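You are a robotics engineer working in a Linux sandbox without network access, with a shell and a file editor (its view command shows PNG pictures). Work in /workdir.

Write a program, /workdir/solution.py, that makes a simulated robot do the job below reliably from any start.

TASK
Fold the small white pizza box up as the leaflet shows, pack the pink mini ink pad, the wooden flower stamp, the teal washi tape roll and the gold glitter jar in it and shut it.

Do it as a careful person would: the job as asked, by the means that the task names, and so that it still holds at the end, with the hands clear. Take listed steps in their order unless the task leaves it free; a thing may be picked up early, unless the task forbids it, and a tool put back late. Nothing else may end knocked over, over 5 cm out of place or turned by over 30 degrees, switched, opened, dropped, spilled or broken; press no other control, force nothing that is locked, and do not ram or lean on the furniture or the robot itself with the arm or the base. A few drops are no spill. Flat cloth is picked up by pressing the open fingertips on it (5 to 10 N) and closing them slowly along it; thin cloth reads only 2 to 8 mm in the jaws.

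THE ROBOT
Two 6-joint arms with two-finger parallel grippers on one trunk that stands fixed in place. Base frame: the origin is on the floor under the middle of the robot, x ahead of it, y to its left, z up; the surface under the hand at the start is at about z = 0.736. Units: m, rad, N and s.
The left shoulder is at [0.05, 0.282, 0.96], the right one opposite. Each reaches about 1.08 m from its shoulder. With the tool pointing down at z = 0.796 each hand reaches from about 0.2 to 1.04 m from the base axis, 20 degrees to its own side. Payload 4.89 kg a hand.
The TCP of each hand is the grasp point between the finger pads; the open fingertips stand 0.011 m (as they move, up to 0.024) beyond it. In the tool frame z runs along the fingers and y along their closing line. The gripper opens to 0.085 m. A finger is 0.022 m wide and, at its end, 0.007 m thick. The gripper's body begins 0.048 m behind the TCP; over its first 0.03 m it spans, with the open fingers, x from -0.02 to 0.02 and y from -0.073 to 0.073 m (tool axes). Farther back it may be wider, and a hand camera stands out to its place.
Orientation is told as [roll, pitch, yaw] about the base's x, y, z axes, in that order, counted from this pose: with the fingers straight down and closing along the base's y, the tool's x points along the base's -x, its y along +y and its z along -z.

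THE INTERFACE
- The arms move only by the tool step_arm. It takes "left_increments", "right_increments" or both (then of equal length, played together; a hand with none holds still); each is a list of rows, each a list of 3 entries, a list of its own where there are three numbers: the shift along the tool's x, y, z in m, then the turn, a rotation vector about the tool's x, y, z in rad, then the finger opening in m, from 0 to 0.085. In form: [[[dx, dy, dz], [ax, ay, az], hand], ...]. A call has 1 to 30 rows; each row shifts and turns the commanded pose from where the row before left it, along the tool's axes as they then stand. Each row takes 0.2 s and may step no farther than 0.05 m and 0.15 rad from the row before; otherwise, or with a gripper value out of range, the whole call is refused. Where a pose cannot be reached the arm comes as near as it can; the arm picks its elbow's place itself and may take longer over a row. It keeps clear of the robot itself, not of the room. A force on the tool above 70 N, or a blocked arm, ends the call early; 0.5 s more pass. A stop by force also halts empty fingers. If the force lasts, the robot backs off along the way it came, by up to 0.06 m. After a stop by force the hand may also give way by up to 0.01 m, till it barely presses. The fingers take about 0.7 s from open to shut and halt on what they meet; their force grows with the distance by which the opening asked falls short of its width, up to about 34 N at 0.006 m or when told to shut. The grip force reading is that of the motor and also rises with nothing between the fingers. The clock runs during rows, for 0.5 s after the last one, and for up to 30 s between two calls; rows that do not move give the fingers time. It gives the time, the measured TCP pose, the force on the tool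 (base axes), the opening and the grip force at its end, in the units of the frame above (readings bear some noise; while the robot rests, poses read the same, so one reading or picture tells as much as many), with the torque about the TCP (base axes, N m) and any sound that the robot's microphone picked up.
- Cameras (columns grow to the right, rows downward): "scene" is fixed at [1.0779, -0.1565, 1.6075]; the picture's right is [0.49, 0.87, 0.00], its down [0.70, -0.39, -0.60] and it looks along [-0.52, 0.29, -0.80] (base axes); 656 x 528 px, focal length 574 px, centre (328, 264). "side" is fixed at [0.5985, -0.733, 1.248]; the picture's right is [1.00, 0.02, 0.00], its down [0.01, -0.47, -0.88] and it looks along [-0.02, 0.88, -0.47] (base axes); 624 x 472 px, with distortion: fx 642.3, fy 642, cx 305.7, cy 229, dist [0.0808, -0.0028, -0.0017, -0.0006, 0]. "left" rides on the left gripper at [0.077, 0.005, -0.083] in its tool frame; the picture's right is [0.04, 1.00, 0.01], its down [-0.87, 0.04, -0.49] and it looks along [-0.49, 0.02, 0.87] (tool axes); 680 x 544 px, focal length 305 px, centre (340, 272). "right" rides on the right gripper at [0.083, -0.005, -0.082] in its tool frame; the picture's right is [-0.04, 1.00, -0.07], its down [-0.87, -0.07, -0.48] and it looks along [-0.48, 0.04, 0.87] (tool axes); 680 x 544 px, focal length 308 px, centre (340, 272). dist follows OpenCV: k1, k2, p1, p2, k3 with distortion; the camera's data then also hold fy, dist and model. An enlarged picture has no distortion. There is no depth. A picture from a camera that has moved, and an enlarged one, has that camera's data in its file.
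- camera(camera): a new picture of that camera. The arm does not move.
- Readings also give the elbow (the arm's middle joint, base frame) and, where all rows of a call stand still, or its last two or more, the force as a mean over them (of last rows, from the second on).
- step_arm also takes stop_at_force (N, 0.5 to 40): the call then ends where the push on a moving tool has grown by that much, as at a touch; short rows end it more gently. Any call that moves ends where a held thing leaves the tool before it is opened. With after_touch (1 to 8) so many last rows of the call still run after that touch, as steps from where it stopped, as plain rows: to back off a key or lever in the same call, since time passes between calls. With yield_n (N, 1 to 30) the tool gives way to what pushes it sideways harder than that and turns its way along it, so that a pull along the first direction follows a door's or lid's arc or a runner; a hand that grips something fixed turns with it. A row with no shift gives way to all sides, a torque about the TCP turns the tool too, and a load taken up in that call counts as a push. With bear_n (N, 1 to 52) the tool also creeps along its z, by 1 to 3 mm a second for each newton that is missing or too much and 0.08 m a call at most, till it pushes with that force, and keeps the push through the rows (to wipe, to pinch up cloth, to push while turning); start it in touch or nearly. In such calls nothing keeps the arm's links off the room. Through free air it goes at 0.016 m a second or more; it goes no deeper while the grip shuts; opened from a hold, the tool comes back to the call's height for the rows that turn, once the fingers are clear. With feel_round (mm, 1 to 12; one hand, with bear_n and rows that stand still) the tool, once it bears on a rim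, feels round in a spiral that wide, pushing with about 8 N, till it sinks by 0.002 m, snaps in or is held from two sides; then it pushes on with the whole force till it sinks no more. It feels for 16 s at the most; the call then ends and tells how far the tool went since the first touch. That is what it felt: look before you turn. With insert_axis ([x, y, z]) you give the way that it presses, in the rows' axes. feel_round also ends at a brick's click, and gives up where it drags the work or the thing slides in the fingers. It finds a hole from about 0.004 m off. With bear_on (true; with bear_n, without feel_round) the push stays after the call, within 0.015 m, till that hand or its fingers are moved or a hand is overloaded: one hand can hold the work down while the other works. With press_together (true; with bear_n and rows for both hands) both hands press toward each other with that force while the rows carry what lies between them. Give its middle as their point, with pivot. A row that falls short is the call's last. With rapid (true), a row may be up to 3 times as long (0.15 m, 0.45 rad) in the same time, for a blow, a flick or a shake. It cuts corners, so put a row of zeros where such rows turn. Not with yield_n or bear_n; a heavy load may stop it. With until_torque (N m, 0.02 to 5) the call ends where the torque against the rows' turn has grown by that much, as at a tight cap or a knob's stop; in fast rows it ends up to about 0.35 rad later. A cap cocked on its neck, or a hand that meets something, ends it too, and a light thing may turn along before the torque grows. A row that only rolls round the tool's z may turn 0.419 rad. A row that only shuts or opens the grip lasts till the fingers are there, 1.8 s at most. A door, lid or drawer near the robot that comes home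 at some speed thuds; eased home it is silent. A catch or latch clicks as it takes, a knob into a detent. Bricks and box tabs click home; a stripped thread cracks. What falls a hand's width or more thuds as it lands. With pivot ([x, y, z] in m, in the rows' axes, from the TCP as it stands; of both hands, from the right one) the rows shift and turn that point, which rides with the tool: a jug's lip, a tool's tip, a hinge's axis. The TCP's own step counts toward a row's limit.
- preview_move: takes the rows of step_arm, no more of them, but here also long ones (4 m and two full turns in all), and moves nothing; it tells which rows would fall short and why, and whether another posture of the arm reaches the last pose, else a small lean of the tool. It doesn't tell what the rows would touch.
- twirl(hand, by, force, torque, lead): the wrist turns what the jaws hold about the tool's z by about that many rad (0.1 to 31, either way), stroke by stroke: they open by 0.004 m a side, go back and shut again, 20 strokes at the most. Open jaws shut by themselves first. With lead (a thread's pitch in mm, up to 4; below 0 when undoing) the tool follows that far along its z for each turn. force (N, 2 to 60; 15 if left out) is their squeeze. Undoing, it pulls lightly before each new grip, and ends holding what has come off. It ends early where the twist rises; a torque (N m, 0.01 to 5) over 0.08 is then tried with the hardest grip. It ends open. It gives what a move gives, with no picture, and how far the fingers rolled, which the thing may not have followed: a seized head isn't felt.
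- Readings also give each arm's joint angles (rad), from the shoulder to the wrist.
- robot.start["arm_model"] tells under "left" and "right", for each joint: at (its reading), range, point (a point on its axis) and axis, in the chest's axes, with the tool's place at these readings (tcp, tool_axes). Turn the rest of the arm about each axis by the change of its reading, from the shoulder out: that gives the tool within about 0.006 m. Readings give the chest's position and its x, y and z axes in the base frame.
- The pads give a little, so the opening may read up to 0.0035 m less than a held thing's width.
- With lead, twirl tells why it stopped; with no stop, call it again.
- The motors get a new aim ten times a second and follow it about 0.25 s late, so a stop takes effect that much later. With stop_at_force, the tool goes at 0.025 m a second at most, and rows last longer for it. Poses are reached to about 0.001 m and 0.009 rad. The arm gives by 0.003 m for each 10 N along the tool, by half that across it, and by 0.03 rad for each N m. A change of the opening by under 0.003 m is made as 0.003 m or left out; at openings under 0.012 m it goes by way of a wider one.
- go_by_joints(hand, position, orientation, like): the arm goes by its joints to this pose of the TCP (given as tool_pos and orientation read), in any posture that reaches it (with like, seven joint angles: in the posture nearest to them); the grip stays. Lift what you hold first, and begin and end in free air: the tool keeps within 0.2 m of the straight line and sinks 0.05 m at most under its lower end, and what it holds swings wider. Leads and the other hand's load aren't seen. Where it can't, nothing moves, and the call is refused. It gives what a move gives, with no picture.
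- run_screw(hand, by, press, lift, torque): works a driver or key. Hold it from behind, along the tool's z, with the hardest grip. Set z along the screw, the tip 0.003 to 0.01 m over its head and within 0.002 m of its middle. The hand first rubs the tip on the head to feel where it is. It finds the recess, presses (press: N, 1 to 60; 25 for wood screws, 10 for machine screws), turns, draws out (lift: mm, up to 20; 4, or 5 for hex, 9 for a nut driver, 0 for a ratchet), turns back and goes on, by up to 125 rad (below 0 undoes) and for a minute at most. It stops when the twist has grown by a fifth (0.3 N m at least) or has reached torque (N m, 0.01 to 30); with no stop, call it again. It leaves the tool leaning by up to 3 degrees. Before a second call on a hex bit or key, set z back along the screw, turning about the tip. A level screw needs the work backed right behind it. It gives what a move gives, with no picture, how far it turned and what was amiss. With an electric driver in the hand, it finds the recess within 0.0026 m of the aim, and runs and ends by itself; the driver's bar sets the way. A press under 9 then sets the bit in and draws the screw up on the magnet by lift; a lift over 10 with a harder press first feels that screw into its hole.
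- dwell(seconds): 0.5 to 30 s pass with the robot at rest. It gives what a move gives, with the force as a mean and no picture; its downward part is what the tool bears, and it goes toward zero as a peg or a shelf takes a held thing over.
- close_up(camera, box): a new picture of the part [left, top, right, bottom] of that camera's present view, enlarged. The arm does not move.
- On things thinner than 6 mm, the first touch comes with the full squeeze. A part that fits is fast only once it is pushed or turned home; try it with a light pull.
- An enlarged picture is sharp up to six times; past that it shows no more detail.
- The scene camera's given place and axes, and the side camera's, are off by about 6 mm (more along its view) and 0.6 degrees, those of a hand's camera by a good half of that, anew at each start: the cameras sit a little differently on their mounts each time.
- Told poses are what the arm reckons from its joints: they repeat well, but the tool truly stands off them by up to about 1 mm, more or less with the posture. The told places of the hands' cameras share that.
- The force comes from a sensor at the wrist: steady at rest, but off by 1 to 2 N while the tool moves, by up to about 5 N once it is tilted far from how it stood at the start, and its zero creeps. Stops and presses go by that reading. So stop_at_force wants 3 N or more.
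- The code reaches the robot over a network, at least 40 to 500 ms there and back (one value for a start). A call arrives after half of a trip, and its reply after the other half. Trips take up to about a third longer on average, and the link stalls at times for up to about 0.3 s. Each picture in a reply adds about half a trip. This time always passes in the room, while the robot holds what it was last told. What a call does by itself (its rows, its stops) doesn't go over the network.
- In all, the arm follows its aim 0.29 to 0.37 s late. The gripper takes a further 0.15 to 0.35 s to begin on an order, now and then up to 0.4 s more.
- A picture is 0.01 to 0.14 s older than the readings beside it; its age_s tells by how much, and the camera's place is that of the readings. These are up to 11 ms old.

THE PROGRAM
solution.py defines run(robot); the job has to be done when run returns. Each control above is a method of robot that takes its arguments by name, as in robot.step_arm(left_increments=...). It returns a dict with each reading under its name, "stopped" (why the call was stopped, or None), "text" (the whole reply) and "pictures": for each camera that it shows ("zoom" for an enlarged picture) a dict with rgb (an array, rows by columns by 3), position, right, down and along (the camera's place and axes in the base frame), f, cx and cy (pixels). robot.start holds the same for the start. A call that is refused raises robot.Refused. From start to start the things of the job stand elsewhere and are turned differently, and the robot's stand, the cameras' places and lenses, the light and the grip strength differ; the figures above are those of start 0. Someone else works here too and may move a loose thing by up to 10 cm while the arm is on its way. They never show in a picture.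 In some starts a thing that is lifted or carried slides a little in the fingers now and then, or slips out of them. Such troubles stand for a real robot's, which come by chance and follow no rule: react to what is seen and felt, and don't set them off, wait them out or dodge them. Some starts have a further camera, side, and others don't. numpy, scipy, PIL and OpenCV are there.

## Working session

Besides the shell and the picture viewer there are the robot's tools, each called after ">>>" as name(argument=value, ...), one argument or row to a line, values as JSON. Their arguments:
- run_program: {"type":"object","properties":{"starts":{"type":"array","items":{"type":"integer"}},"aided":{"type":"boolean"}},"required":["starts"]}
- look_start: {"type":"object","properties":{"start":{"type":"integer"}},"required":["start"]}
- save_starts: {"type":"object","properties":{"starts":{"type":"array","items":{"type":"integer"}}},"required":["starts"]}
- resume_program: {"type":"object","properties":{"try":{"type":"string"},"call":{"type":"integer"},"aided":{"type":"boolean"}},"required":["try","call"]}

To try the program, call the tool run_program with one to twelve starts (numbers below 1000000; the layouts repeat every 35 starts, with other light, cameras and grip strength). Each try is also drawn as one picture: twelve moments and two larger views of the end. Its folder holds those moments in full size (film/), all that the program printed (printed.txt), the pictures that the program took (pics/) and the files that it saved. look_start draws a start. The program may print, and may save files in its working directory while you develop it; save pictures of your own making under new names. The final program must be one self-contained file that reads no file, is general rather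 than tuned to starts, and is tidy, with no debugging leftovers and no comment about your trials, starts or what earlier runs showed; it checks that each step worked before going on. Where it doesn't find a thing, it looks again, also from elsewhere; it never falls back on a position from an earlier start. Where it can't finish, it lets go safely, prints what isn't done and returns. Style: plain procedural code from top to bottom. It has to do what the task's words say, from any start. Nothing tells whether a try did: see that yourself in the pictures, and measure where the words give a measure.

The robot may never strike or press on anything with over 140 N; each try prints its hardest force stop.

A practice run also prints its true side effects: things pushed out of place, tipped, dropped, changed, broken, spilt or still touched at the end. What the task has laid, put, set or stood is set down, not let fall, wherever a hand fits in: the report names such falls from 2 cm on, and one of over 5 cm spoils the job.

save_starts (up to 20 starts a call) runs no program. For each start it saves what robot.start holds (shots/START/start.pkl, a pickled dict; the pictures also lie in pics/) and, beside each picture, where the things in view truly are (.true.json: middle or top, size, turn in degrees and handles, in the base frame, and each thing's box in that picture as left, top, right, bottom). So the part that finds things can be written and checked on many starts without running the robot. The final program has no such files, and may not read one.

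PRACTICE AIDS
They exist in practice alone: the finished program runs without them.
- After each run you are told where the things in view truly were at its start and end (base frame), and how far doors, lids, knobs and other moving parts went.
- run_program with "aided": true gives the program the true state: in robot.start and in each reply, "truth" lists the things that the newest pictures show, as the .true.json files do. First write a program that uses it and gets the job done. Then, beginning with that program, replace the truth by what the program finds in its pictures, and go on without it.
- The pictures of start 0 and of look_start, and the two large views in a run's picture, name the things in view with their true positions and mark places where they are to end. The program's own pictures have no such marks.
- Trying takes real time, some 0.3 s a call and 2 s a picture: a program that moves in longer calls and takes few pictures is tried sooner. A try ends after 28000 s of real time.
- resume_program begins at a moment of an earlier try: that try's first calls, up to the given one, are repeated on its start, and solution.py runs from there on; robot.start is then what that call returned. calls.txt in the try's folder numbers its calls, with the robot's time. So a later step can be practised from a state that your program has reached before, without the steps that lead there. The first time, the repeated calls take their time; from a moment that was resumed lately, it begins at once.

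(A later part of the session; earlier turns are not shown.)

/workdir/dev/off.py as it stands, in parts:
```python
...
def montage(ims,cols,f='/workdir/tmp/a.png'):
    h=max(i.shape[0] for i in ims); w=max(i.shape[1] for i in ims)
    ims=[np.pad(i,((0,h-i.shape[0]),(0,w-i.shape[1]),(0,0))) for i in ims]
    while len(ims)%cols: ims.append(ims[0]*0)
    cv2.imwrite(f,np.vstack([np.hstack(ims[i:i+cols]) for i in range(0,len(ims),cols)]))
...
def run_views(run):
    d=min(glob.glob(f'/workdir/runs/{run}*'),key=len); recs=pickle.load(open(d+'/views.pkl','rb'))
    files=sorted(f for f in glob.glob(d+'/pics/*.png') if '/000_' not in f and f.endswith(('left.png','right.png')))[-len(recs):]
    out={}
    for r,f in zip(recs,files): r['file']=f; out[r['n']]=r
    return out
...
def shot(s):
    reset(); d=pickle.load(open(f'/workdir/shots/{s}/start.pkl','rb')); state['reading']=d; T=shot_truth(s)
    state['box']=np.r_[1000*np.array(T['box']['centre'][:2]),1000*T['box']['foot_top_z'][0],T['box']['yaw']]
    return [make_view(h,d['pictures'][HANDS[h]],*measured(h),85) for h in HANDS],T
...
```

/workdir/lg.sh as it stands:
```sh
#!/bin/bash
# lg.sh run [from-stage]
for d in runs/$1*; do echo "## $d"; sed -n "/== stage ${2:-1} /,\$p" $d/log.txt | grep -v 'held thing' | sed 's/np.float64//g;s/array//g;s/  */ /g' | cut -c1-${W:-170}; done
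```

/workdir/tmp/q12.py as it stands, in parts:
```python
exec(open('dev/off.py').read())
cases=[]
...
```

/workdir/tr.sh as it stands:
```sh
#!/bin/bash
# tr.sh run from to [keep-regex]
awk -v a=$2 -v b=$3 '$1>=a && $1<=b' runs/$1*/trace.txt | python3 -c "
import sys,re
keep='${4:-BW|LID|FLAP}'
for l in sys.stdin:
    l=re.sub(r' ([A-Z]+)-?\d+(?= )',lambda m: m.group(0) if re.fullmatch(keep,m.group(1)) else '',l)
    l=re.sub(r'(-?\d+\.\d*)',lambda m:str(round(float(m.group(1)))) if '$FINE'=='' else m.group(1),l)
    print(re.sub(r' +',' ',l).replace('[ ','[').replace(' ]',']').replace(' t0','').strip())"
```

>>> run_program(
  starts=[103,111,114,120,130,131],
  aided=true,
)

```text
start 103: the program ran to its end; ended at 1122 s after 449 calls; force stops 0; side effects: none; picture: runs/066_start103/film.png
truly, at the start (base frame, m): small white pizza box middle [0.579, 0.035, 0.743], turned -50.0 degrees; pink mini ink pad middle [0.426, -0.216, 0.76], turned 131.0 degrees; small white pizza box inside top [0.58, 0.037, 0.745], turned -50.0 degrees; wooden flower stamp middle [0.494, -0.193, 0.762], turned -87.0 degrees; teal washi tape roll middle [0.471, -0.26, 0.761], turned 4.0 degrees; gold glitter jar middle [0.551, -0.223, 0.765], turned -16.0 degrees; small white pizza box left side middle [0.517, 0.109, 0.743], turned to 0.0 degrees (shut 90.0, open 0.0); small white pizza box left back ear middle [0.594, 0.173, 0.743], turned to 0.0 degrees (shut 90.0, open 0.0); small white pizza box back wall middle [0.656, 0.1, 0.743], turned to -0.0 degrees (shut 90.0, open 0.0); small white pizza box left front ear middle [0.439, 0.043, 0.743], turned to -0.0 degrees (shut 90.0, open 0.0); small white pizza box left lid wing middle [0.676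, 0.23, 0.743], turned to 0.0 degrees (shut 90.0, open 0.0); small white pizza box front wall middle [0.501, -0.029, 0.743], turned to -0.0 degrees (shut 90.0, open 0.0); small white pizza box lid middle [0.73, 0.162, 0.743], turned to 0.0 degrees (shut 90.0, open 0.0); small white pizza box wall top middle [0.483, -0.044, 0.743], turned to 0.0 degrees (shut 90.0, open 0.0); small white pizza box right side middle [0.64, -0.038, 0.743], turned to 0.0 degrees (shut 90.0, open 0.0); small white pizza box right back ear middle [0.717, 0.026, 0.743], turned to 0.0 degrees (shut 90.0, open 0.0)
truly, at the end (base frame, m): small white pizza box middle [0.543, 0.059, 0.743], turned -84.0 degrees; pink mini ink pad middle [0.575, 0.092, 0.754], turned 96.0 degrees; small white pizza box inside top [0.545, 0.059, 0.745], turned -84.0 degrees; wooden flower stamp middle [0.508, 0.092, 0.757], turned -84.0 degrees; teal washi tape roll middle [0.524, 0.02, 0.755], turned -90.0 degrees; gold glitter jar middle [0.585, 0.022, 0.759], turned 39.0 degrees; small white pizza box left lid wing middle [0.54, 0.13, 0.766], turned to 95.2 degrees (shut 90.0, open 0.0); small white pizza box right lid wing middle [0.554, -0.011, 0.766], turned to 95.7 degrees (shut 90.0, open 0.0); small white pizza box left side middle [0.535, 0.135, 0.763], turned to 89.1 degrees (shut 90.0, open 0.0); small white pizza box right side middle [0.551, -0.018, 0.763], turned to 89.1 degrees (shut 90.0, open 0.0); small white pizza box lid middle [0.55, 0.06, 0.78], turned to 93.8 degrees (shut 90.0, open 0.0); small white pizza box left back ear middle [0.615, 0.121, 0.763], turned to 90.5 degrees (shut 90.0, open 0.0); small white pizza box right back ear middle [0.626, 0.012, 0.763], turned to 90.5 degrees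 (shut 90.0, open 0.0); small white pizza box wall top middle [0.465, 0.051, 0.783], turned to 77.2 degrees (shut 90.0, open 0.0); small white pizza box left front ear middle [0.46, 0.103, 0.763], turned to 89.5 degrees (shut 90.0, open 0.0); small white pizza box right front ear middle [0.47, -0.001, 0.763], turned to 89.5 degrees (shut 90.0, open 0.0)
truly, parts that move: small white pizza box left side turns from 90 (shut) to 0 (open) degrees: 0 at the start, 0 to 143.9 on the way, 89.1 at the end; small white pizza box left back ear turns from 90 (shut) to 0 (open) degrees: 0 at the start, -22.6 to 156.1 on the way, 90.5 at the end; small white pizza box back wall turns from 90 (shut) to 0 (open) degrees: -0 at the start, -0.8 to 90.6 on the way, 87.5 at the end; small white pizza box left front ear turns from 90 (shut) to 0 (open) degrees: -0 at the start, -22.7 to 156.3 on the way, 89.5 at the end; small white pizza box left lid wing turns from 90 (shut) to 0 (open) degrees: 0 at the start, 0 to 159.5 on the way, 95.2 at the end; small white pizza box front wall turns from 90 (shut) to 0 (open) degrees: -0 at the start, -0.1 to 90.7 on the way, 89.4 at the end; small white pizza box lid turns from 90 (shut) to 0 (open) degrees: 0 at the start, 0 to 93.8 on the way, 93.8 at the end; small white pizza box wall top turns from 90 (shut) to 0 (open) degrees: 0 at the start, -0.1 to 79.6 on the way, 77.2 at the end
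The box is folded, packed and shut.

start 111: the program ran to its end; ended at 1240 s after 477 calls; force stops 1, the hardest at 70 N; side effects: none; picture: runs/066_start111/film.png
truly, at the start (base frame, m): small white pizza box middle [0.672, 0.204, 0.735], turned -92.0 degrees; pink mini ink pad middle [0.621, -0.18, 0.751], turned 18.0 degrees; small white pizza box inside top [0.674, 0.204, 0.736], turned -92.0 degrees; wooden flower stamp middle [0.532, -0.118, 0.754], turned 97.0 degrees; teal washi tape roll middle [0.543, -0.188, 0.752], turned -67.0 degrees; gold glitter jar middle [0.584, -0.133, 0.755], turned 112.0 degrees; small white pizza box front wall middle [0.571, 0.208, 0.735], turned to -0.0 degrees (shut 90.0, open 0.0); small white pizza box wall top middle [0.548, 0.208, 0.735], turned to 0.0 degrees (shut 90.0, open 0.0); small white pizza box inner wall middle [0.525, 0.209, 0.735], turned to 0.0 degrees (shut 90.0, open 0.0); small white pizza box right front ear middle [0.566, 0.112, 0.735], turned to 0.0 degrees (shut 90.0, open 0.0); small white pizza box right side middle [0.669, 0.108, 0.735], turned to 0.0 degrees (shut 90.0, open 0.0); small white pizza box left front ear middle [0.573, 0.304, 0.735], turned to 0.0 degrees (shut 90.0, open 0.0); flowered tea towel middle [0.632, -0.501, 0.755], its own corners [[0.649, -0.351, 0.734], [0.689, -0.491, 0.736], [0.558, -0.566, 0.735], [0.651, -0.503, 0.797]], 22% lying open; small goods board middle [0.56, -0.164, 0.737], turned 104.0 degrees; small white pizza box left side middle [0.675, 0.3, 0.735], turned to 0.0 degrees (shut 90.0, open 0.0); small white pizza box back wall middle [0.773, 0.201, 0.735], turned to -0.0 degrees (shut 90.0, open 0.0)
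truly, at the end (base frame, m): small white pizza box middle [0.583, 0.154, 0.735], turned -85.0 degrees; pink mini ink pad middle [0.615, 0.185, 0.746], turned -86.0 degrees; small white pizza box inside top [0.585, 0.154, 0.736], turned -85.0 degrees; wooden flower stamp middle [0.549, 0.187, 0.749], turned 95.0 degrees; teal washi tape roll middle [0.558, 0.12, 0.747], turned -112.0 degrees; gold glitter jar middle [0.624, 0.117, 0.75], turned 177.0 degrees; small white pizza box left lid wing middle [0.581, 0.225, 0.758], turned to 95.8 degrees (shut 90.0, open 0.0); small white pizza box right lid wing middle [0.593, 0.084, 0.758], turned to 94.5 degrees (shut 90.0, open 0.0); small white pizza box left side middle [0.577, 0.231, 0.754], turned to 89.0 degrees (shut 90.0, open 0.0); small white pizza box right side middle [0.59, 0.077, 0.754], turned to 89.0 degrees (shut 90.0, open 0.0); small white pizza box lid middle [0.59, 0.155, 0.772], turned to 93.4 degrees (shut 90.0, open 0.0); small white pizza box left back ear middle [0.657, 0.215, 0.755], turned to 89.8 degrees (shut 90.0, open 0.0); small white pizza box right back ear middle [0.666, 0.106, 0.755], turned to 89.8 degrees (shut 90.0, open 0.0); small white pizza box wall top middle [0.505, 0.147, 0.775], turned to 76.8 degrees (shut 90.0, open 0.0); small white pizza box right front ear middle [0.51, 0.095, 0.755], turned to 89.5 degrees (shut 90.0, open 0.0); small white pizza box left front ear middle [0.501, 0.2, 0.755], turned to 89.5 degrees (shut 90.0, open 0.0)
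truly, parts that move: small white pizza box front wall turns from 90 (shut) to 0 (open) degrees: -0 at the start, -0.1 to 90.8 on the way, 89.4 at the end; small white pizza box wall top turns from 90 (shut) to 0 (open) degrees: 0 at the start, -0.1 to 79.2 on the way, 76.8 at the end; small white pizza box inner wall turns from 90 (shut) to 0 (open) degrees: 0 at the start, 0 to 126.5 on the way, 101.9 at the end; small white pizza box right front ear turns from 90 (shut) to 0 (open) degrees: 0 at the start, -18.1 to 155.1 on the way, 89.5 at the end; small white pizza box right side turns from 90 (shut) to 0 (open) degrees: 0 at the start, 0 to 142.2 on the way, 89 at the end; small white pizza box left front ear turns from 90 (shut) to 0 (open) degrees: 0 at the start, -23.9 to 153.8 on the way, 89.5 at the end; small white pizza box left side turns from 90 (shut) to 0 (open) degrees: 0 at the start, 0 to 144.4 on the way, 89 at the end; small white pizza box back wall turns from 90 (shut) to 0 (open) degrees: -0 at the start, -0.8 to 90.6 on the way, 87.6 at the end
The box is folded, packed and shut.

start 114: the program ran to its end; ended at 1397 s after 516 calls; force stops 0; side effects: none; picture: runs/066_start114/film.png
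truly, at the start (base frame, m): small white pizza box middle [0.734, 0.166, 0.75], turned -11.0 degrees; pink mini ink pad middle [0.797, -0.05, 0.769], turned -68.0 degrees; small white pizza box inside top [0.735, 0.168, 0.752], turned -11.0 degrees; wooden flower stamp middle [0.818, -0.159, 0.769], turned 25.0 degrees; teal washi tape roll middle [0.714, -0.077, 0.768], turned 16.0 degrees; gold glitter jar middle [0.735, -0.171, 0.771], turned -123.0 degrees; small white pizza box left side middle [0.64, 0.184, 0.75], turned to 0.0 degrees (shut 90.0, open 0.0); small white pizza box left back ear middle [0.66, 0.283, 0.75], turned to 0.0 degrees (shut 90.0, open 0.0); small white pizza box left front ear middle [0.62, 0.084, 0.75], turned to -0.0 degrees (shut 90.0, open 0.0); small white pizza box left lid wing middle [0.688, 0.379, 0.75], turned to 0.0 degrees (shut 90.0, open 0.0); small white pizza box back wall middle [0.754, 0.265, 0.75], turned to -0.0 degrees (shut 90.0, open 0.0); small goods board middle [0.762, -0.107, 0.753], turned -87.0 degrees; small white pizza box front wall middle [0.715, 0.066, 0.75], turned to -0.0 degrees (shut 90.0, open 0.0); small white pizza box lid middle [0.772, 0.359, 0.75], turned to 0.0 degrees (shut 90.0, open 0.0); small white pizza box wall top middle [0.71, 0.044, 0.75], turned to 0.0 degrees (shut 90.0, open 0.0); small white pizza box inner wall middle [0.706, 0.022, 0.75], turned to 0.0 degrees (shut 90.0, open 0.0)
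truly, at the end (base frame, m): small white pizza box middle [0.658, 0.214, 0.75], turned -82.0 degrees; pink mini ink pad middle [0.69, 0.247, 0.763], turned -82.0 degrees; small white pizza box inside top [0.66, 0.214, 0.752], turned -82.0 degrees; wooden flower stamp middle [0.624, 0.247, 0.764], turned 98.0 degrees; teal washi tape roll middle [0.636, 0.179, 0.763], turned -26.0 degrees; gold glitter jar middle [0.7, 0.18, 0.765], turned -74.0 degrees; small white pizza box left lid wing middle [0.652, 0.286, 0.774], turned to 89.9 degrees (shut 90.0, open 0.0); small white pizza box right lid wing middle [0.673, 0.144, 0.774], turned to 91.8 degrees (shut 90.0, open 0.0); small white pizza box left side middle [0.647, 0.29, 0.77], turned to 88.9 degrees (shut 90.0, open 0.0); small white pizza box right side middle [0.669, 0.138, 0.77], turned to 88.9 degrees (shut 90.0, open 0.0); small white pizza box lid middle [0.665, 0.215, 0.789], turned to 93.1 degrees (shut 90.0, open 0.0); small white pizza box wall top middle [0.581, 0.202, 0.79], turned to 77.4 degrees (shut 90.0, open 0.0); small white pizza box left back ear middle [0.728, 0.279, 0.77], turned to 90.0 degrees (shut 90.0, open 0.0); small white pizza box left front ear middle [0.573, 0.255, 0.77], turned to 89.5 degrees (shut 90.0, open 0.0); small white pizza box right front ear middle [0.588, 0.15, 0.77], turned to 89.5 degrees (shut 90.0, open 0.0); small white pizza box right back ear middle [0.744, 0.171, 0.77], turned to 89.9 degrees (shut 90.0, open 0.0)
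truly, parts that move: small white pizza box left side turns from 90 (shut) to 0 (open) degrees: 0 at the start, 0 to 143.6 on the way, 88.9 at the end; small white pizza box left back ear turns from 90 (shut) to 0 (open) degrees: 0 at the start, -21.7 to 151.8 on the way, 90 at the end; small white pizza box left front ear turns from 90 (shut) to 0 (open) degrees: -0 at the start, -21.7 to 153.6 on the way, 89.5 at the end; small white pizza box left lid wing turns from 90 (shut) to 0 (open) degrees: 0 at the start, 0 to 158.7 on the way, 89.9 at the end; small white pizza box back wall turns from 90 (shut) to 0 (open) degrees: -0 at the start, -0.7 to 90.6 on the way, 87.8 at the end; small white pizza box front wall turns from 90 (shut) to 0 (open) degrees: -0 at the start, -0.2 to 90.8 on the way, 89.4 at the end; small white pizza box lid turns from 90 (shut) to 0 (open) degrees: 0 at the start, -0.4 to 93.1 on the way, 93.1 at the end; small white pizza box wall top turns from 90 (shut) to 0 (open) degrees: 0 at the start, -2.9 to 79.7 on the way, 77.4 at the end
The box is folded, packed and shut.

start 120: the program ran to its end; ended at 1274 s after 508 calls; force stops 0; side effects: none; picture: runs/066_start120/film.png
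truly, at the start (base frame, m): small white pizza box middle [0.668, 0.178, 0.733], turned 35.0 degrees; pink mini ink pad middle [0.785, -0.112, 0.751], turned 80.0 degrees; small white pizza box inside top [0.667, 0.179, 0.735], turned 35.0 degrees; wooden flower stamp middle [0.867, -0.076, 0.752], turned 9.0 degrees; teal washi tape roll middle [0.809, -0.179, 0.75], turned 89.0 degrees; gold glitter jar middle [0.877, -0.135, 0.755], turned -151.0 degrees; small white pizza box back wall middle [0.609, 0.26, 0.733], turned to -0.0 degrees (shut 90.0, open 0.0); small white pizza box right back ear middle [0.688, 0.315, 0.733], turned to 0.0 degrees (shut 90.0, open 0.0); small white pizza box lid middle [0.554, 0.339, 0.733], turned to -0.0 degrees (shut 90.0, open 0.0); small white pizza box right lid wing middle [0.623, 0.391, 0.733], turned to 0.0 degrees (shut 90.0, open 0.0); small white pizza box left back ear middle [0.532, 0.204, 0.733], turned to 0.0 degrees (shut 90.0, open 0.0); small white pizza box right side middle [0.746, 0.233, 0.733], turned to 0.0 degrees (shut 90.0, open 0.0); small white pizza box left lid wing middle [0.482, 0.291, 0.733], turned to 0.0 degrees (shut 90.0, open 0.0); small white pizza box left side middle [0.589, 0.122, 0.733], turned to 0.0 degrees (shut 90.0, open 0.0); small white pizza box lid flap middle [0.501, 0.414, 0.733], turned to 0.0 degrees (shut 90.0, open 0.0); small white pizza box front wall middle [0.726, 0.095, 0.733], turned to -0.0 degrees (shut 90.0, open 0.0)
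truly, at the end (base frame, m): small white pizza box middle [0.636, 0.188, 0.733], turned -82.0 degrees; pink mini ink pad middle [0.667, 0.222, 0.746], turned 8.0 degrees; small white pizza box inside top [0.638, 0.188, 0.735], turned -82.0 degrees; wooden flower stamp middle [0.6, 0.221, 0.747], turned 98.0 degrees; teal washi tape roll middle [0.61, 0.155, 0.745], turned 37.0 degrees; gold glitter jar middle [0.677, 0.153, 0.75], turned -103.0 degrees; small white pizza box left lid wing middle [0.63, 0.258, 0.756], turned to 96.7 degrees (shut 90.0, open 0.0); small white pizza box right lid wing middle [0.65, 0.118, 0.756], turned to 92.3 degrees (shut 90.0, open 0.0); small white pizza box left side middle [0.625, 0.264, 0.753], turned to 89.0 degrees (shut 90.0, open 0.0); small white pizza box right side middle [0.647, 0.112, 0.753], turned to 89.0 degrees (shut 90.0, open 0.0); small white pizza box lid middle [0.642, 0.189, 0.771], turned to 92.0 degrees (shut 90.0, open 0.0); small white pizza box wall top middle [0.559, 0.177, 0.773], turned to 78.7 degrees (shut 90.0, open 0.0); small white pizza box right back ear middle [0.722, 0.145, 0.753], turned to 89.4 degrees (shut 90.0, open 0.0); small white pizza box left back ear middle [0.706, 0.253, 0.753], turned to 89.4 degrees (shut 90.0, open 0.0); small white pizza box left front ear middle [0.551, 0.229, 0.753], turned to 89.5 degrees (shut 90.0, open 0.0); small white pizza box right front ear middle [0.566, 0.125, 0.753], turned to 89.5 degrees (shut 90.0, open 0.0)
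truly, parts that move: small white pizza box back wall turns from 90 (shut) to 0 (open) degrees: -0 at the start, -0.6 to 90.6 on the way, 89.3 at the end; small white pizza box right back ear turns from 90 (shut) to 0 (open) degrees: 0 at the start, -18.7 to 154.4 on the way, 89.4 at the end; small white pizza box lid turns from 90 (shut) to 0 (open) degrees: -0 at the start, -0 to 92 on the way, 92 at the end; small white pizza box right lid wing turns from 90 (shut) to 0 (open) degrees: 0 at the start, 0 to 154.4 on the way, 92.3 at the end; small white pizza box left back ear turns from 90 (shut) to 0 (open) degrees: 0 at the start, -21.7 to 154.2 on the way, 89.4 at the end; small white pizza box right side turns from 90 (shut) to 0 (open) degrees: 0 at the start, 0 to 142.5 on the way, 89 at the end; small white pizza box left lid wing turns from 90 (shut) to 0 (open) degrees: 0 at the start, 0 to 161.6 on the way, 96.7 at the end; small white pizza box left side turns from 90 (shut) to 0 (open) degrees: 0 at the start, 0 to 143.6 on the way, 89 at the end
The box is folded, packed and shut.

start 130: the program ran to its end; ended at 2438 s after 758 calls; force stops 0; side effects: none; picture: runs/066_start130/film.png
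truly, at the start (base frame, m): small white pizza box middle [0.556, 0.129, 0.751], turned 3.0 degrees; pink mini ink pad middle [0.6, -0.202, 0.769], turned -57.0 degrees; small white pizza box inside top [0.556, 0.131, 0.752], turned 3.0 degrees; wooden flower stamp middle [0.516, -0.243, 0.77], turned 176.0 degrees; teal washi tape roll middle [0.535, -0.107, 0.768], turned -103.0 degrees; gold glitter jar middle [0.465, -0.138, 0.772], turned -119.0 degrees; small white pizza box back wall middle [0.552, 0.23, 0.751], turned to -0.0 degrees (shut 90.0, open 0.0); small white pizza box right back ear middle [0.647, 0.234, 0.751], turned to 0.0 degrees (shut 90.0, open 0.0); small white pizza box right side middle [0.652, 0.134, 0.751], turned to 0.0 degrees (shut 90.0, open 0.0); flowered tea towel middle [0.637, -0.512, 0.771], its own corners [[0.631, -0.362, 0.75], [0.692, -0.494, 0.752], [0.575, -0.589, 0.751], [0.657, -0.512, 0.813]], 22% lying open; small white pizza box left back ear middle [0.456, 0.225, 0.751], turned to 0.0 degrees (shut 90.0, open 0.0); small white pizza box lid middle [0.547, 0.326, 0.751], turned to 0.0 degrees (shut 90.0, open 0.0); small white pizza box right lid wing middle [0.634, 0.333, 0.751], turned to 0.0 degrees (shut 90.0, open 0.0); small white pizza box left side middle [0.46, 0.125, 0.751], turned to 0.0 degrees (shut 90.0, open 0.0); small goods board middle [0.536, -0.166, 0.754], turned -157.0 degrees; small white pizza box left lid wing middle [0.46, 0.325, 0.751], turned to 0.0 degrees (shut 90.0, open 0.0)
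truly, at the end (base frame, m): small white pizza box middle [0.553, 0.135, 0.751], turned -85.0 degrees; pink mini ink pad middle [0.584, 0.166, 0.764], turned -86.0 degrees; small white pizza box inside top [0.555, 0.136, 0.752], turned -85.0 degrees; wooden flower stamp middle [0.516, 0.167, 0.764], turned 95.0 degrees; teal washi tape roll middle [0.524, 0.104, 0.763], turned -149.0 degrees; gold glitter jar middle [0.592, 0.097, 0.766], turned -75.0 degrees; small white pizza box left lid wing middle [0.55, 0.206, 0.774], turned to 96.3 degrees (shut 90.0, open 0.0); small white pizza box right lid wing middle [0.563, 0.065, 0.774], turned to 95.4 degrees (shut 90.0, open 0.0); small white pizza box left side middle [0.546, 0.212, 0.771], turned to 89.0 degrees (shut 90.0, open 0.0); small white pizza box right side middle [0.56, 0.059, 0.771], turned to 89.0 degrees (shut 90.0, open 0.0); small white pizza box lid middle [0.559, 0.136, 0.788], turned to 92.5 degrees (shut 90.0, open 0.0); small white pizza box left back ear middle [0.626, 0.197, 0.771], turned to 89.4 degrees (shut 90.0, open 0.0); small white pizza box wall top middle [0.475, 0.128, 0.791], turned to 78.6 degrees (shut 90.0, open 0.0); small white pizza box right back ear middle [0.636, 0.088, 0.771], turned to 89.4 degrees (shut 90.0, open 0.0); small white pizza box left front ear middle [0.47, 0.181, 0.771], turned to 89.5 degrees (shut 90.0, open 0.0); small white pizza box right front ear middle [0.479, 0.076, 0.771], turned to 89.5 degrees (shut 90.0, open 0.0)
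truly, parts that move: small white pizza box back wall turns from 90 (shut) to 0 (open) degrees: -0 at the start, -0.6 to 90.6 on the way, 88.7 at the end; small white pizza box right back ear turns from 90 (shut) to 0 (open) degrees: 0 at the start, -18.1 to 155 on the way, 89.4 at the end; small white pizza box right side turns from 90 (shut) to 0 (open) degrees: 0 at the start, 0 to 142.3 on the way, 89 at the end; small white pizza box left back ear turns from 90 (shut) to 0 (open) degrees: 0 at the start, -23.9 to 153.6 on the way, 89.4 at the end; small white pizza box lid turns from 90 (shut) to 0 (open) degrees: 0 at the start, -0.1 to 92.5 on the way, 92.5 at the end; small white pizza box right lid wing turns from 90 (shut) to 0 (open) degrees: 0 at the start, 0 to 159.7 on the way, 95.4 at the end; small white pizza box left side turns from 90 (shut) to 0 (open) degrees: 0 at the start, 0 to 144.4 on the way, 89 at the end; small white pizza box left lid wing turns from 90 (shut) to 0 (open) degrees: 0 at the start, 0 to 161.1 on the way, 96.3 at the end
The box is folded, packed and shut.

start 131: the program ran to its end; ended at 1210 s after 455 calls; force stops 0; side effects: none; picture: runs/066_start131/film.png
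truly, at the start (base frame, m): small white pizza box middle [0.492, 0.142, 0.747], turned -9.0 degrees; pink mini ink pad middle [0.417, -0.125, 0.765], turned -24.0 degrees; small white pizza box inside top [0.492, 0.143, 0.749], turned -9.0 degrees; wooden flower stamp middle [0.504, -0.12, 0.766], turned 13.0 degrees; teal washi tape roll middle [0.487, -0.182, 0.763], turned 173.0 degrees; gold glitter jar middle [0.415, -0.188, 0.768], turned 4.0 degrees; small white pizza box right back ear middle [0.603, 0.225, 0.747], turned to 0.0 degrees (shut 90.0, open 0.0); small white pizza box right side middle [0.587, 0.126, 0.747], turned to 0.0 degrees (shut 90.0, open 0.0); small white pizza box back wall middle [0.508, 0.242, 0.747], turned to -0.0 degrees (shut 90.0, open 0.0); small white pizza box right lid wing middle [0.61, 0.325, 0.747], turned to 0.0 degrees (shut 90.0, open 0.0); small white pizza box lid middle [0.524, 0.336, 0.747], turned to 0.0 degrees (shut 90.0, open 0.0); small white pizza box right front ear middle [0.57, 0.025, 0.747], turned to -0.0 degrees (shut 90.0, open 0.0); small white pizza box left back ear middle [0.414, 0.256, 0.747], turned to 0.0 degrees (shut 90.0, open 0.0); small white pizza box front wall middle [0.476, 0.042, 0.747], turned to -0.0 degrees (shut 90.0, open 0.0); small white pizza box left side middle [0.397, 0.157, 0.747], turned to 0.0 degrees (shut 90.0, open 0.0); small white pizza box left lid wing middle [0.439, 0.353, 0.747], turned to 0.0 degrees (shut 90.0, open 0.0)
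truly, at the end (base frame, m): small white pizza box middle [0.499, 0.136, 0.747], turned -84.0 degrees; pink mini ink pad middle [0.531, 0.167, 0.76], turned -84.0 degrees; small white pizza box inside top [0.5, 0.137, 0.749], turned -84.0 degrees; wooden flower stamp middle [0.464, 0.169, 0.76], turned 96.0 degrees; teal washi tape roll middle [0.473, 0.102, 0.758], turned 129.0 degrees; gold glitter jar middle [0.538, 0.1, 0.762], turned 50.0 degrees; small white pizza box right lid wing middle [0.51, 0.066, 0.769], turned to 94.8 degrees (shut 90.0, open 0.0); small white pizza box left lid wing middle [0.496, 0.206, 0.769], turned to 98.0 degrees (shut 90.0, open 0.0); small white pizza box right side middle [0.507, 0.06, 0.767], turned to 89.2 degrees (shut 90.0, open 0.0); small white pizza box left side middle [0.491, 0.213, 0.767], turned to 89.2 degrees (shut 90.0, open 0.0); small white pizza box lid middle [0.505, 0.137, 0.784], turned to 94.1 degrees (shut 90.0, open 0.0); small white pizza box right back ear middle [0.582, 0.09, 0.767], turned to 90.0 degrees (shut 90.0, open 0.0); small white pizza box left back ear middle [0.571, 0.199, 0.767], turned to 90.1 degrees (shut 90.0, open 0.0); small white pizza box wall top middle [0.421, 0.128, 0.787], turned to 78.0 degrees (shut 90.0, open 0.0); small white pizza box right front ear middle [0.426, 0.076, 0.767], turned to 89.5 degrees (shut 90.0, open 0.0); small white pizza box left front ear middle [0.415, 0.181, 0.767], turned to 89.5 degrees (shut 90.0, open 0.0)
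truly, parts that move: small white pizza box right back ear turns from 90 (shut) to 0 (open) degrees: 0 at the start, -22.7 to 156.2 on the way, 90 at the end; small white pizza box right side turns from 90 (shut) to 0 (open) degrees: 0 at the start, 0 to 143.9 on the way, 89.2 at the end; small white pizza box back wall turns from 90 (shut) to 0 (open) degrees: -0 at the start, -0.9 to 90.6 on the way, 87.6 at the end; small white pizza box right lid wing turns from 90 (shut) to 0 (open) degrees: 0 at the start, 0 to 158.5 on the way, 94.8 at the end; small white pizza box lid turns from 90 (shut) to 0 (open) degrees: 0 at the start, -0.2 to 94.1 on the way, 94.1 at the end; small white pizza box right front ear turns from 90 (shut) to 0 (open) degrees: -0 at the start, -22.7 to 154.2 on the way, 89.5 at the end; small white pizza box left back ear turns from 90 (shut) to 0 (open) degrees: 0 at the start, -26.7 to 152.2 on the way, 90.1 at the end; small white pizza box front wall turns from 90 (shut) to 0 (open) degrees: -0 at the start, -0.1 to 90.7 on the way, 89.4 at the end
The box is folded, packed and shut.
```

```bash
cd /workdir; python3 an.py 066 | cut -c1-700; W=150 ./lg.sh 066_start130 16 | grep -v "best_pose\|look d\|search_box" | cut -c1-80 | head -60
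```

```text
066_start103 Fmax34@159 2:turn_blan looks2 [37 moved[2, -12, 2]; 17:shut_box h40.5
066_start111 Fmax36@142 8:fold_fron looks3 [179 stopped in row 2 (left hand): the force on the tool passe [184 moved[-12, -18, -2]; 9:make_room looks1; 17:shut_box h40.5
066_start114 Fmax34@188 2:turn_blan looks3; 7:make_room looks1; 9:make_room looks1; 14:make_room looks1; 17:shut_box h41.5,41.5
066_start120 Fmax35@188 2:turn_blan looks3; 7:make_room looks1; 9:make_room looks1; 16:pack_thin q0.72 q0.69 q0.71; 17:shut_box h40.5,40.5
066_start130 Fmax35@166 2:turn_blan looks3; 16:pack_thin looks10 [425LOST; 17:shut_box h41.0
066_start131 Fmax33@160 2:turn_blan looks2; 17:shut_box h40.0
## runs/066_start130
[335 825s] == stage 16 pack_things () [557.2 132.4 748.9 -85.1]
[349 842s] spot 400 g85/2 t87/1 i85/1 s78/1
[355 872s] spot 62
[361 890s] spot 150 t92/0 g91/0
[361 890s] footing 8.0
[361 890s] pack tape roll [ 8. 50. 41.8]
[375 930s] spot 62 t72/1
[380 947s] spot 150 g90/0
[380 947s] footing 8.0
[380 947s] pack glitter jar [ 8. 50. 33.2]
[394 986s] spot 62 t73/1 g80/1
[399 1004s] spot 150 i88/0 s76/1
[399 1004s] footing 8.0
[399 1004s] pack ink pad [ 7.9 35. 53. ]
[414 1046s] spot 62 t73/1 i72/2 g90/1
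[419 1064s] spot 150 s77/0
[419 1064s] footing 8.0
[419 1064s] pack stamp [ 7.5 0. 32. ]
[431 1094s] spot 62 t73/1 i73/2 g89/1
[436 1112s] spot 150
[440 1123s] spot 150 s68/1
[440 1123s] footing 8.0
[440 1123s] pack stamp [ 7.8 70. 41.9]
[456 1185s] spot 62 t74/1 i72/2 g90/1
[461 1218s] spot 150
[474 1255s] spot 400 g88/4 t81/4 i84/1 s74/181
[479 1296s] spot 150
[492 1332s] spot 400 g88/5 t81/2 i84/1 s77/181
[497 1373s] spot 150
[510 1409s] spot 400 g87/4 s81/181 t82/2 i85/1
[516 1451s] spot 150 s63/192
[516 1451s] footing 0.0
[516 1451s] pack stamp [ 7.8 20. 32. ]
[526 1495s] spot 62 t73/1 i73/2 g91/1
[531 1526s] spot 150
[544 1562s] spot 400 g87/4 t81/2 i87/1 s78/180
[550 1604s] spot 150
[565 1641s] spot 400 g87/3 t83/2 i86/1 s82/180
[571 1683s] spot 150
[583 1717s] spot 400 s85/180 g88/4 t82/2 i85/1
[588 1758s] spot 150 s67/193
[588 1758s] footing 0.0
[588 1758s] pack stamp [ 7.3 115. 29.9]
[600 1807s] spot 62 t73/1 i73/1 g89/1
[605 1837s] spot 150 g68/581
[619 1873s] spot 400 g88/4 t82/2 i85/1 s75/197
[624 1914s] spot 150 g67/582
[637 1950s] spot 400 g87/5 t82/2 i83/1 s79/197
[643 1992s] spot 150 g68/581
[657 2030s] spot 400 g87/4 t82/2 i85/1 s83/197
[662 2071s] spot 150 g68/582
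[676 2107s] spot 400 s86/197 g88/5 t83/2 i85/1
[682 2150s] spot 150 s66/202 g68/581
[682 2150s] footing 0.0
[682 2150s] pack stamp [ 7.9 35. 29.9]
[693 2194s] spot 62 t73/1 i72/1 g89/1
[698 2226s] spot 150 g67/582
[710 2260s] spot 400 g87/5 t81/2 i86/1 s64/3
[715 2302s] spot 150 s64/3
```

```bash
cd /workdir && W=150 ./lg.sh 066_start130 16 | grep -v "best_pose\|look d\|search_box" | cut -c1-80 | tail -7; cat > tmp/q10.py <<'E'
exec(open('dev/off.py').read())
R=run_views('066_start130'); last=None
for n,r in R.items():
    s=r['T'].get('wooden flower stamp'); s=s and (s['centre'],s['yaw'],s['tilt'],s['foot_top_z'],s['size'])
    if s!=last: print(n,s)
    last=s
ims=[]
for n in (419,440,461,470,516,588,682,706,715):
    n=min([k for k in R if R[k]['hand']==1],key=lambda k:abs(k-n)); i=cv2.resize(cv2.imread(R[n]['file'])[:380],None,fx=.7,fy=.7,interpolation=cv2.INTER_AREA); cv2.putText(i,str(n),(2,14),0,.5,(0,0,255),1); ims.append(i)
montage(ims,3)
E
python3 tmp/q10.py; FINE=1 ./tr.sh 066_start111 168 184 'FW|WT|IW' | cut -c1-130
```

```text
[710 2260s] spot 400 g87/5 t81/2 i86/1 s64/3
[715 2302s] spot 150 s64/3
[715 2302s] footing 8.0
[715 2302s] pack stamp [ 7.8 25. 32. ]
[730 2354s] spot 62 t73/1 i72/1 s88/1 g90/1
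[730 2354s] == stage 17 shut_box () [557.5 132.3 748.9 -84.9]
[754 2431s] lid_height 41.0
3 ([0.516, -0.243, 0.77], 176.0, 0, [0.758, 0.782], [0.044, 0.033, 0.024])
430 ([0.518, -0.26, 0.774], 161.0, 90, [0.758, 0.79], [0.044, 0.033, 0.024])
455 ([0.526, -0.275, 0.767], 20.0, 25, [0.749, 0.786], [0.044, 0.033, 0.024])
729 ([0.52, 0.165, 0.764], 94.0, 0, [0.752, 0.777], [0.044, 0.033, 0.024])
753 ([0.516, 0.167, 0.764], 95.0, 0, [0.752, 0.777], [0.044, 0.033, 0.024])
168 r[0.5 -71.9 30.] F[-0.9 0. 4.] g28.4 o22 FW91 WT12 IW110 true [-0.6 0.8 2.1] y-83
169 r[0.6 -71. 26.1] F[-0.7 1.9 2.4] g25.5 o22 FW90 WT11 IW121 true [-0.6 0.8 2.1] y-83
170 r[0.3 -70.6 25.5] F[0.2 0.5 5.5] g24.0 o22 FW90 WT12 IW123 true [-0.6 0.8 2.1] y-83
171 r[0.4 -70.9 24.7] F[1. 2.1 8.4] g22.9 o22 FW90 WT14 IW125 true [-0.6 0.8 2.1] y-83
172 r[0.4 -72.1 23.2] F[-0.6 2.7 9.1] g20.5 o22 FW90 WT19 IW126 true [-0.6 0.8 2.1] y-83
173 r[0.2 -71.4 13.] F[-0.1 3.6 5.8] g24.0 o22 FW91 WT25 IW126 true [-0.6 0.8 2.1] y-83
174 r[0.3 -77.5 12.6] F[-0.3 -0.2 3.6] g10.3 o22 FW91 WT51 IW125 true [-0.6 0.8 2.1] y-83
175 l[-84.4 29.8 69.5] F[-0.6 2.1 0.6] g0.0 FW91 WT58 IW122 true [-0.4 1.8 3.1] y-83
176 l[-49.1 -76.8 69.4] F[-1.1 1.6 0.5] g0.0 FW91 WT58 IW121 true [-0.4 1.8 2.1] y-83
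177 l[-48.4 -76.8 54.8] F[-1.1 1.5 1.3] g0.0 FW91 WT59 IW121 true [-0.6 0.8 2.1] y-83
178 l[-48.7 -76.3 49.8] F[1.1 -4.5 30.3] g0.0 FW91 WT61 IW119 true [-0.6 0.8 2.1] y-83
179 r[0.2 -77.7 10.4] F[-0.3 1.5 -0.5] g13.2 FW89 WT66 IW107 true [0.3 -0.3 2.1] y-84
180 l[-83.7 -110.3 171.6] F[-0.7 2.1 0.6] g85.1 r[84.4 -108.9 173.4] F[-0.3 0.6 -0.2] g85.1 FW52 WT35 IW74 true [16.8 -13.5 2.1] y
181 l[-90.1 -109.3 185.1] F[-0.2 1.2 -0.1] g85.1 r[89.7 -110.4 185.1] F[-0.6 0.8 -0.3] g85.1 FW52 WT35 IW74 true [16.8 -13.5 2.1] 
182 FW52 WT35 IW74 true [16.8 -13.5 2.1] y-85
```

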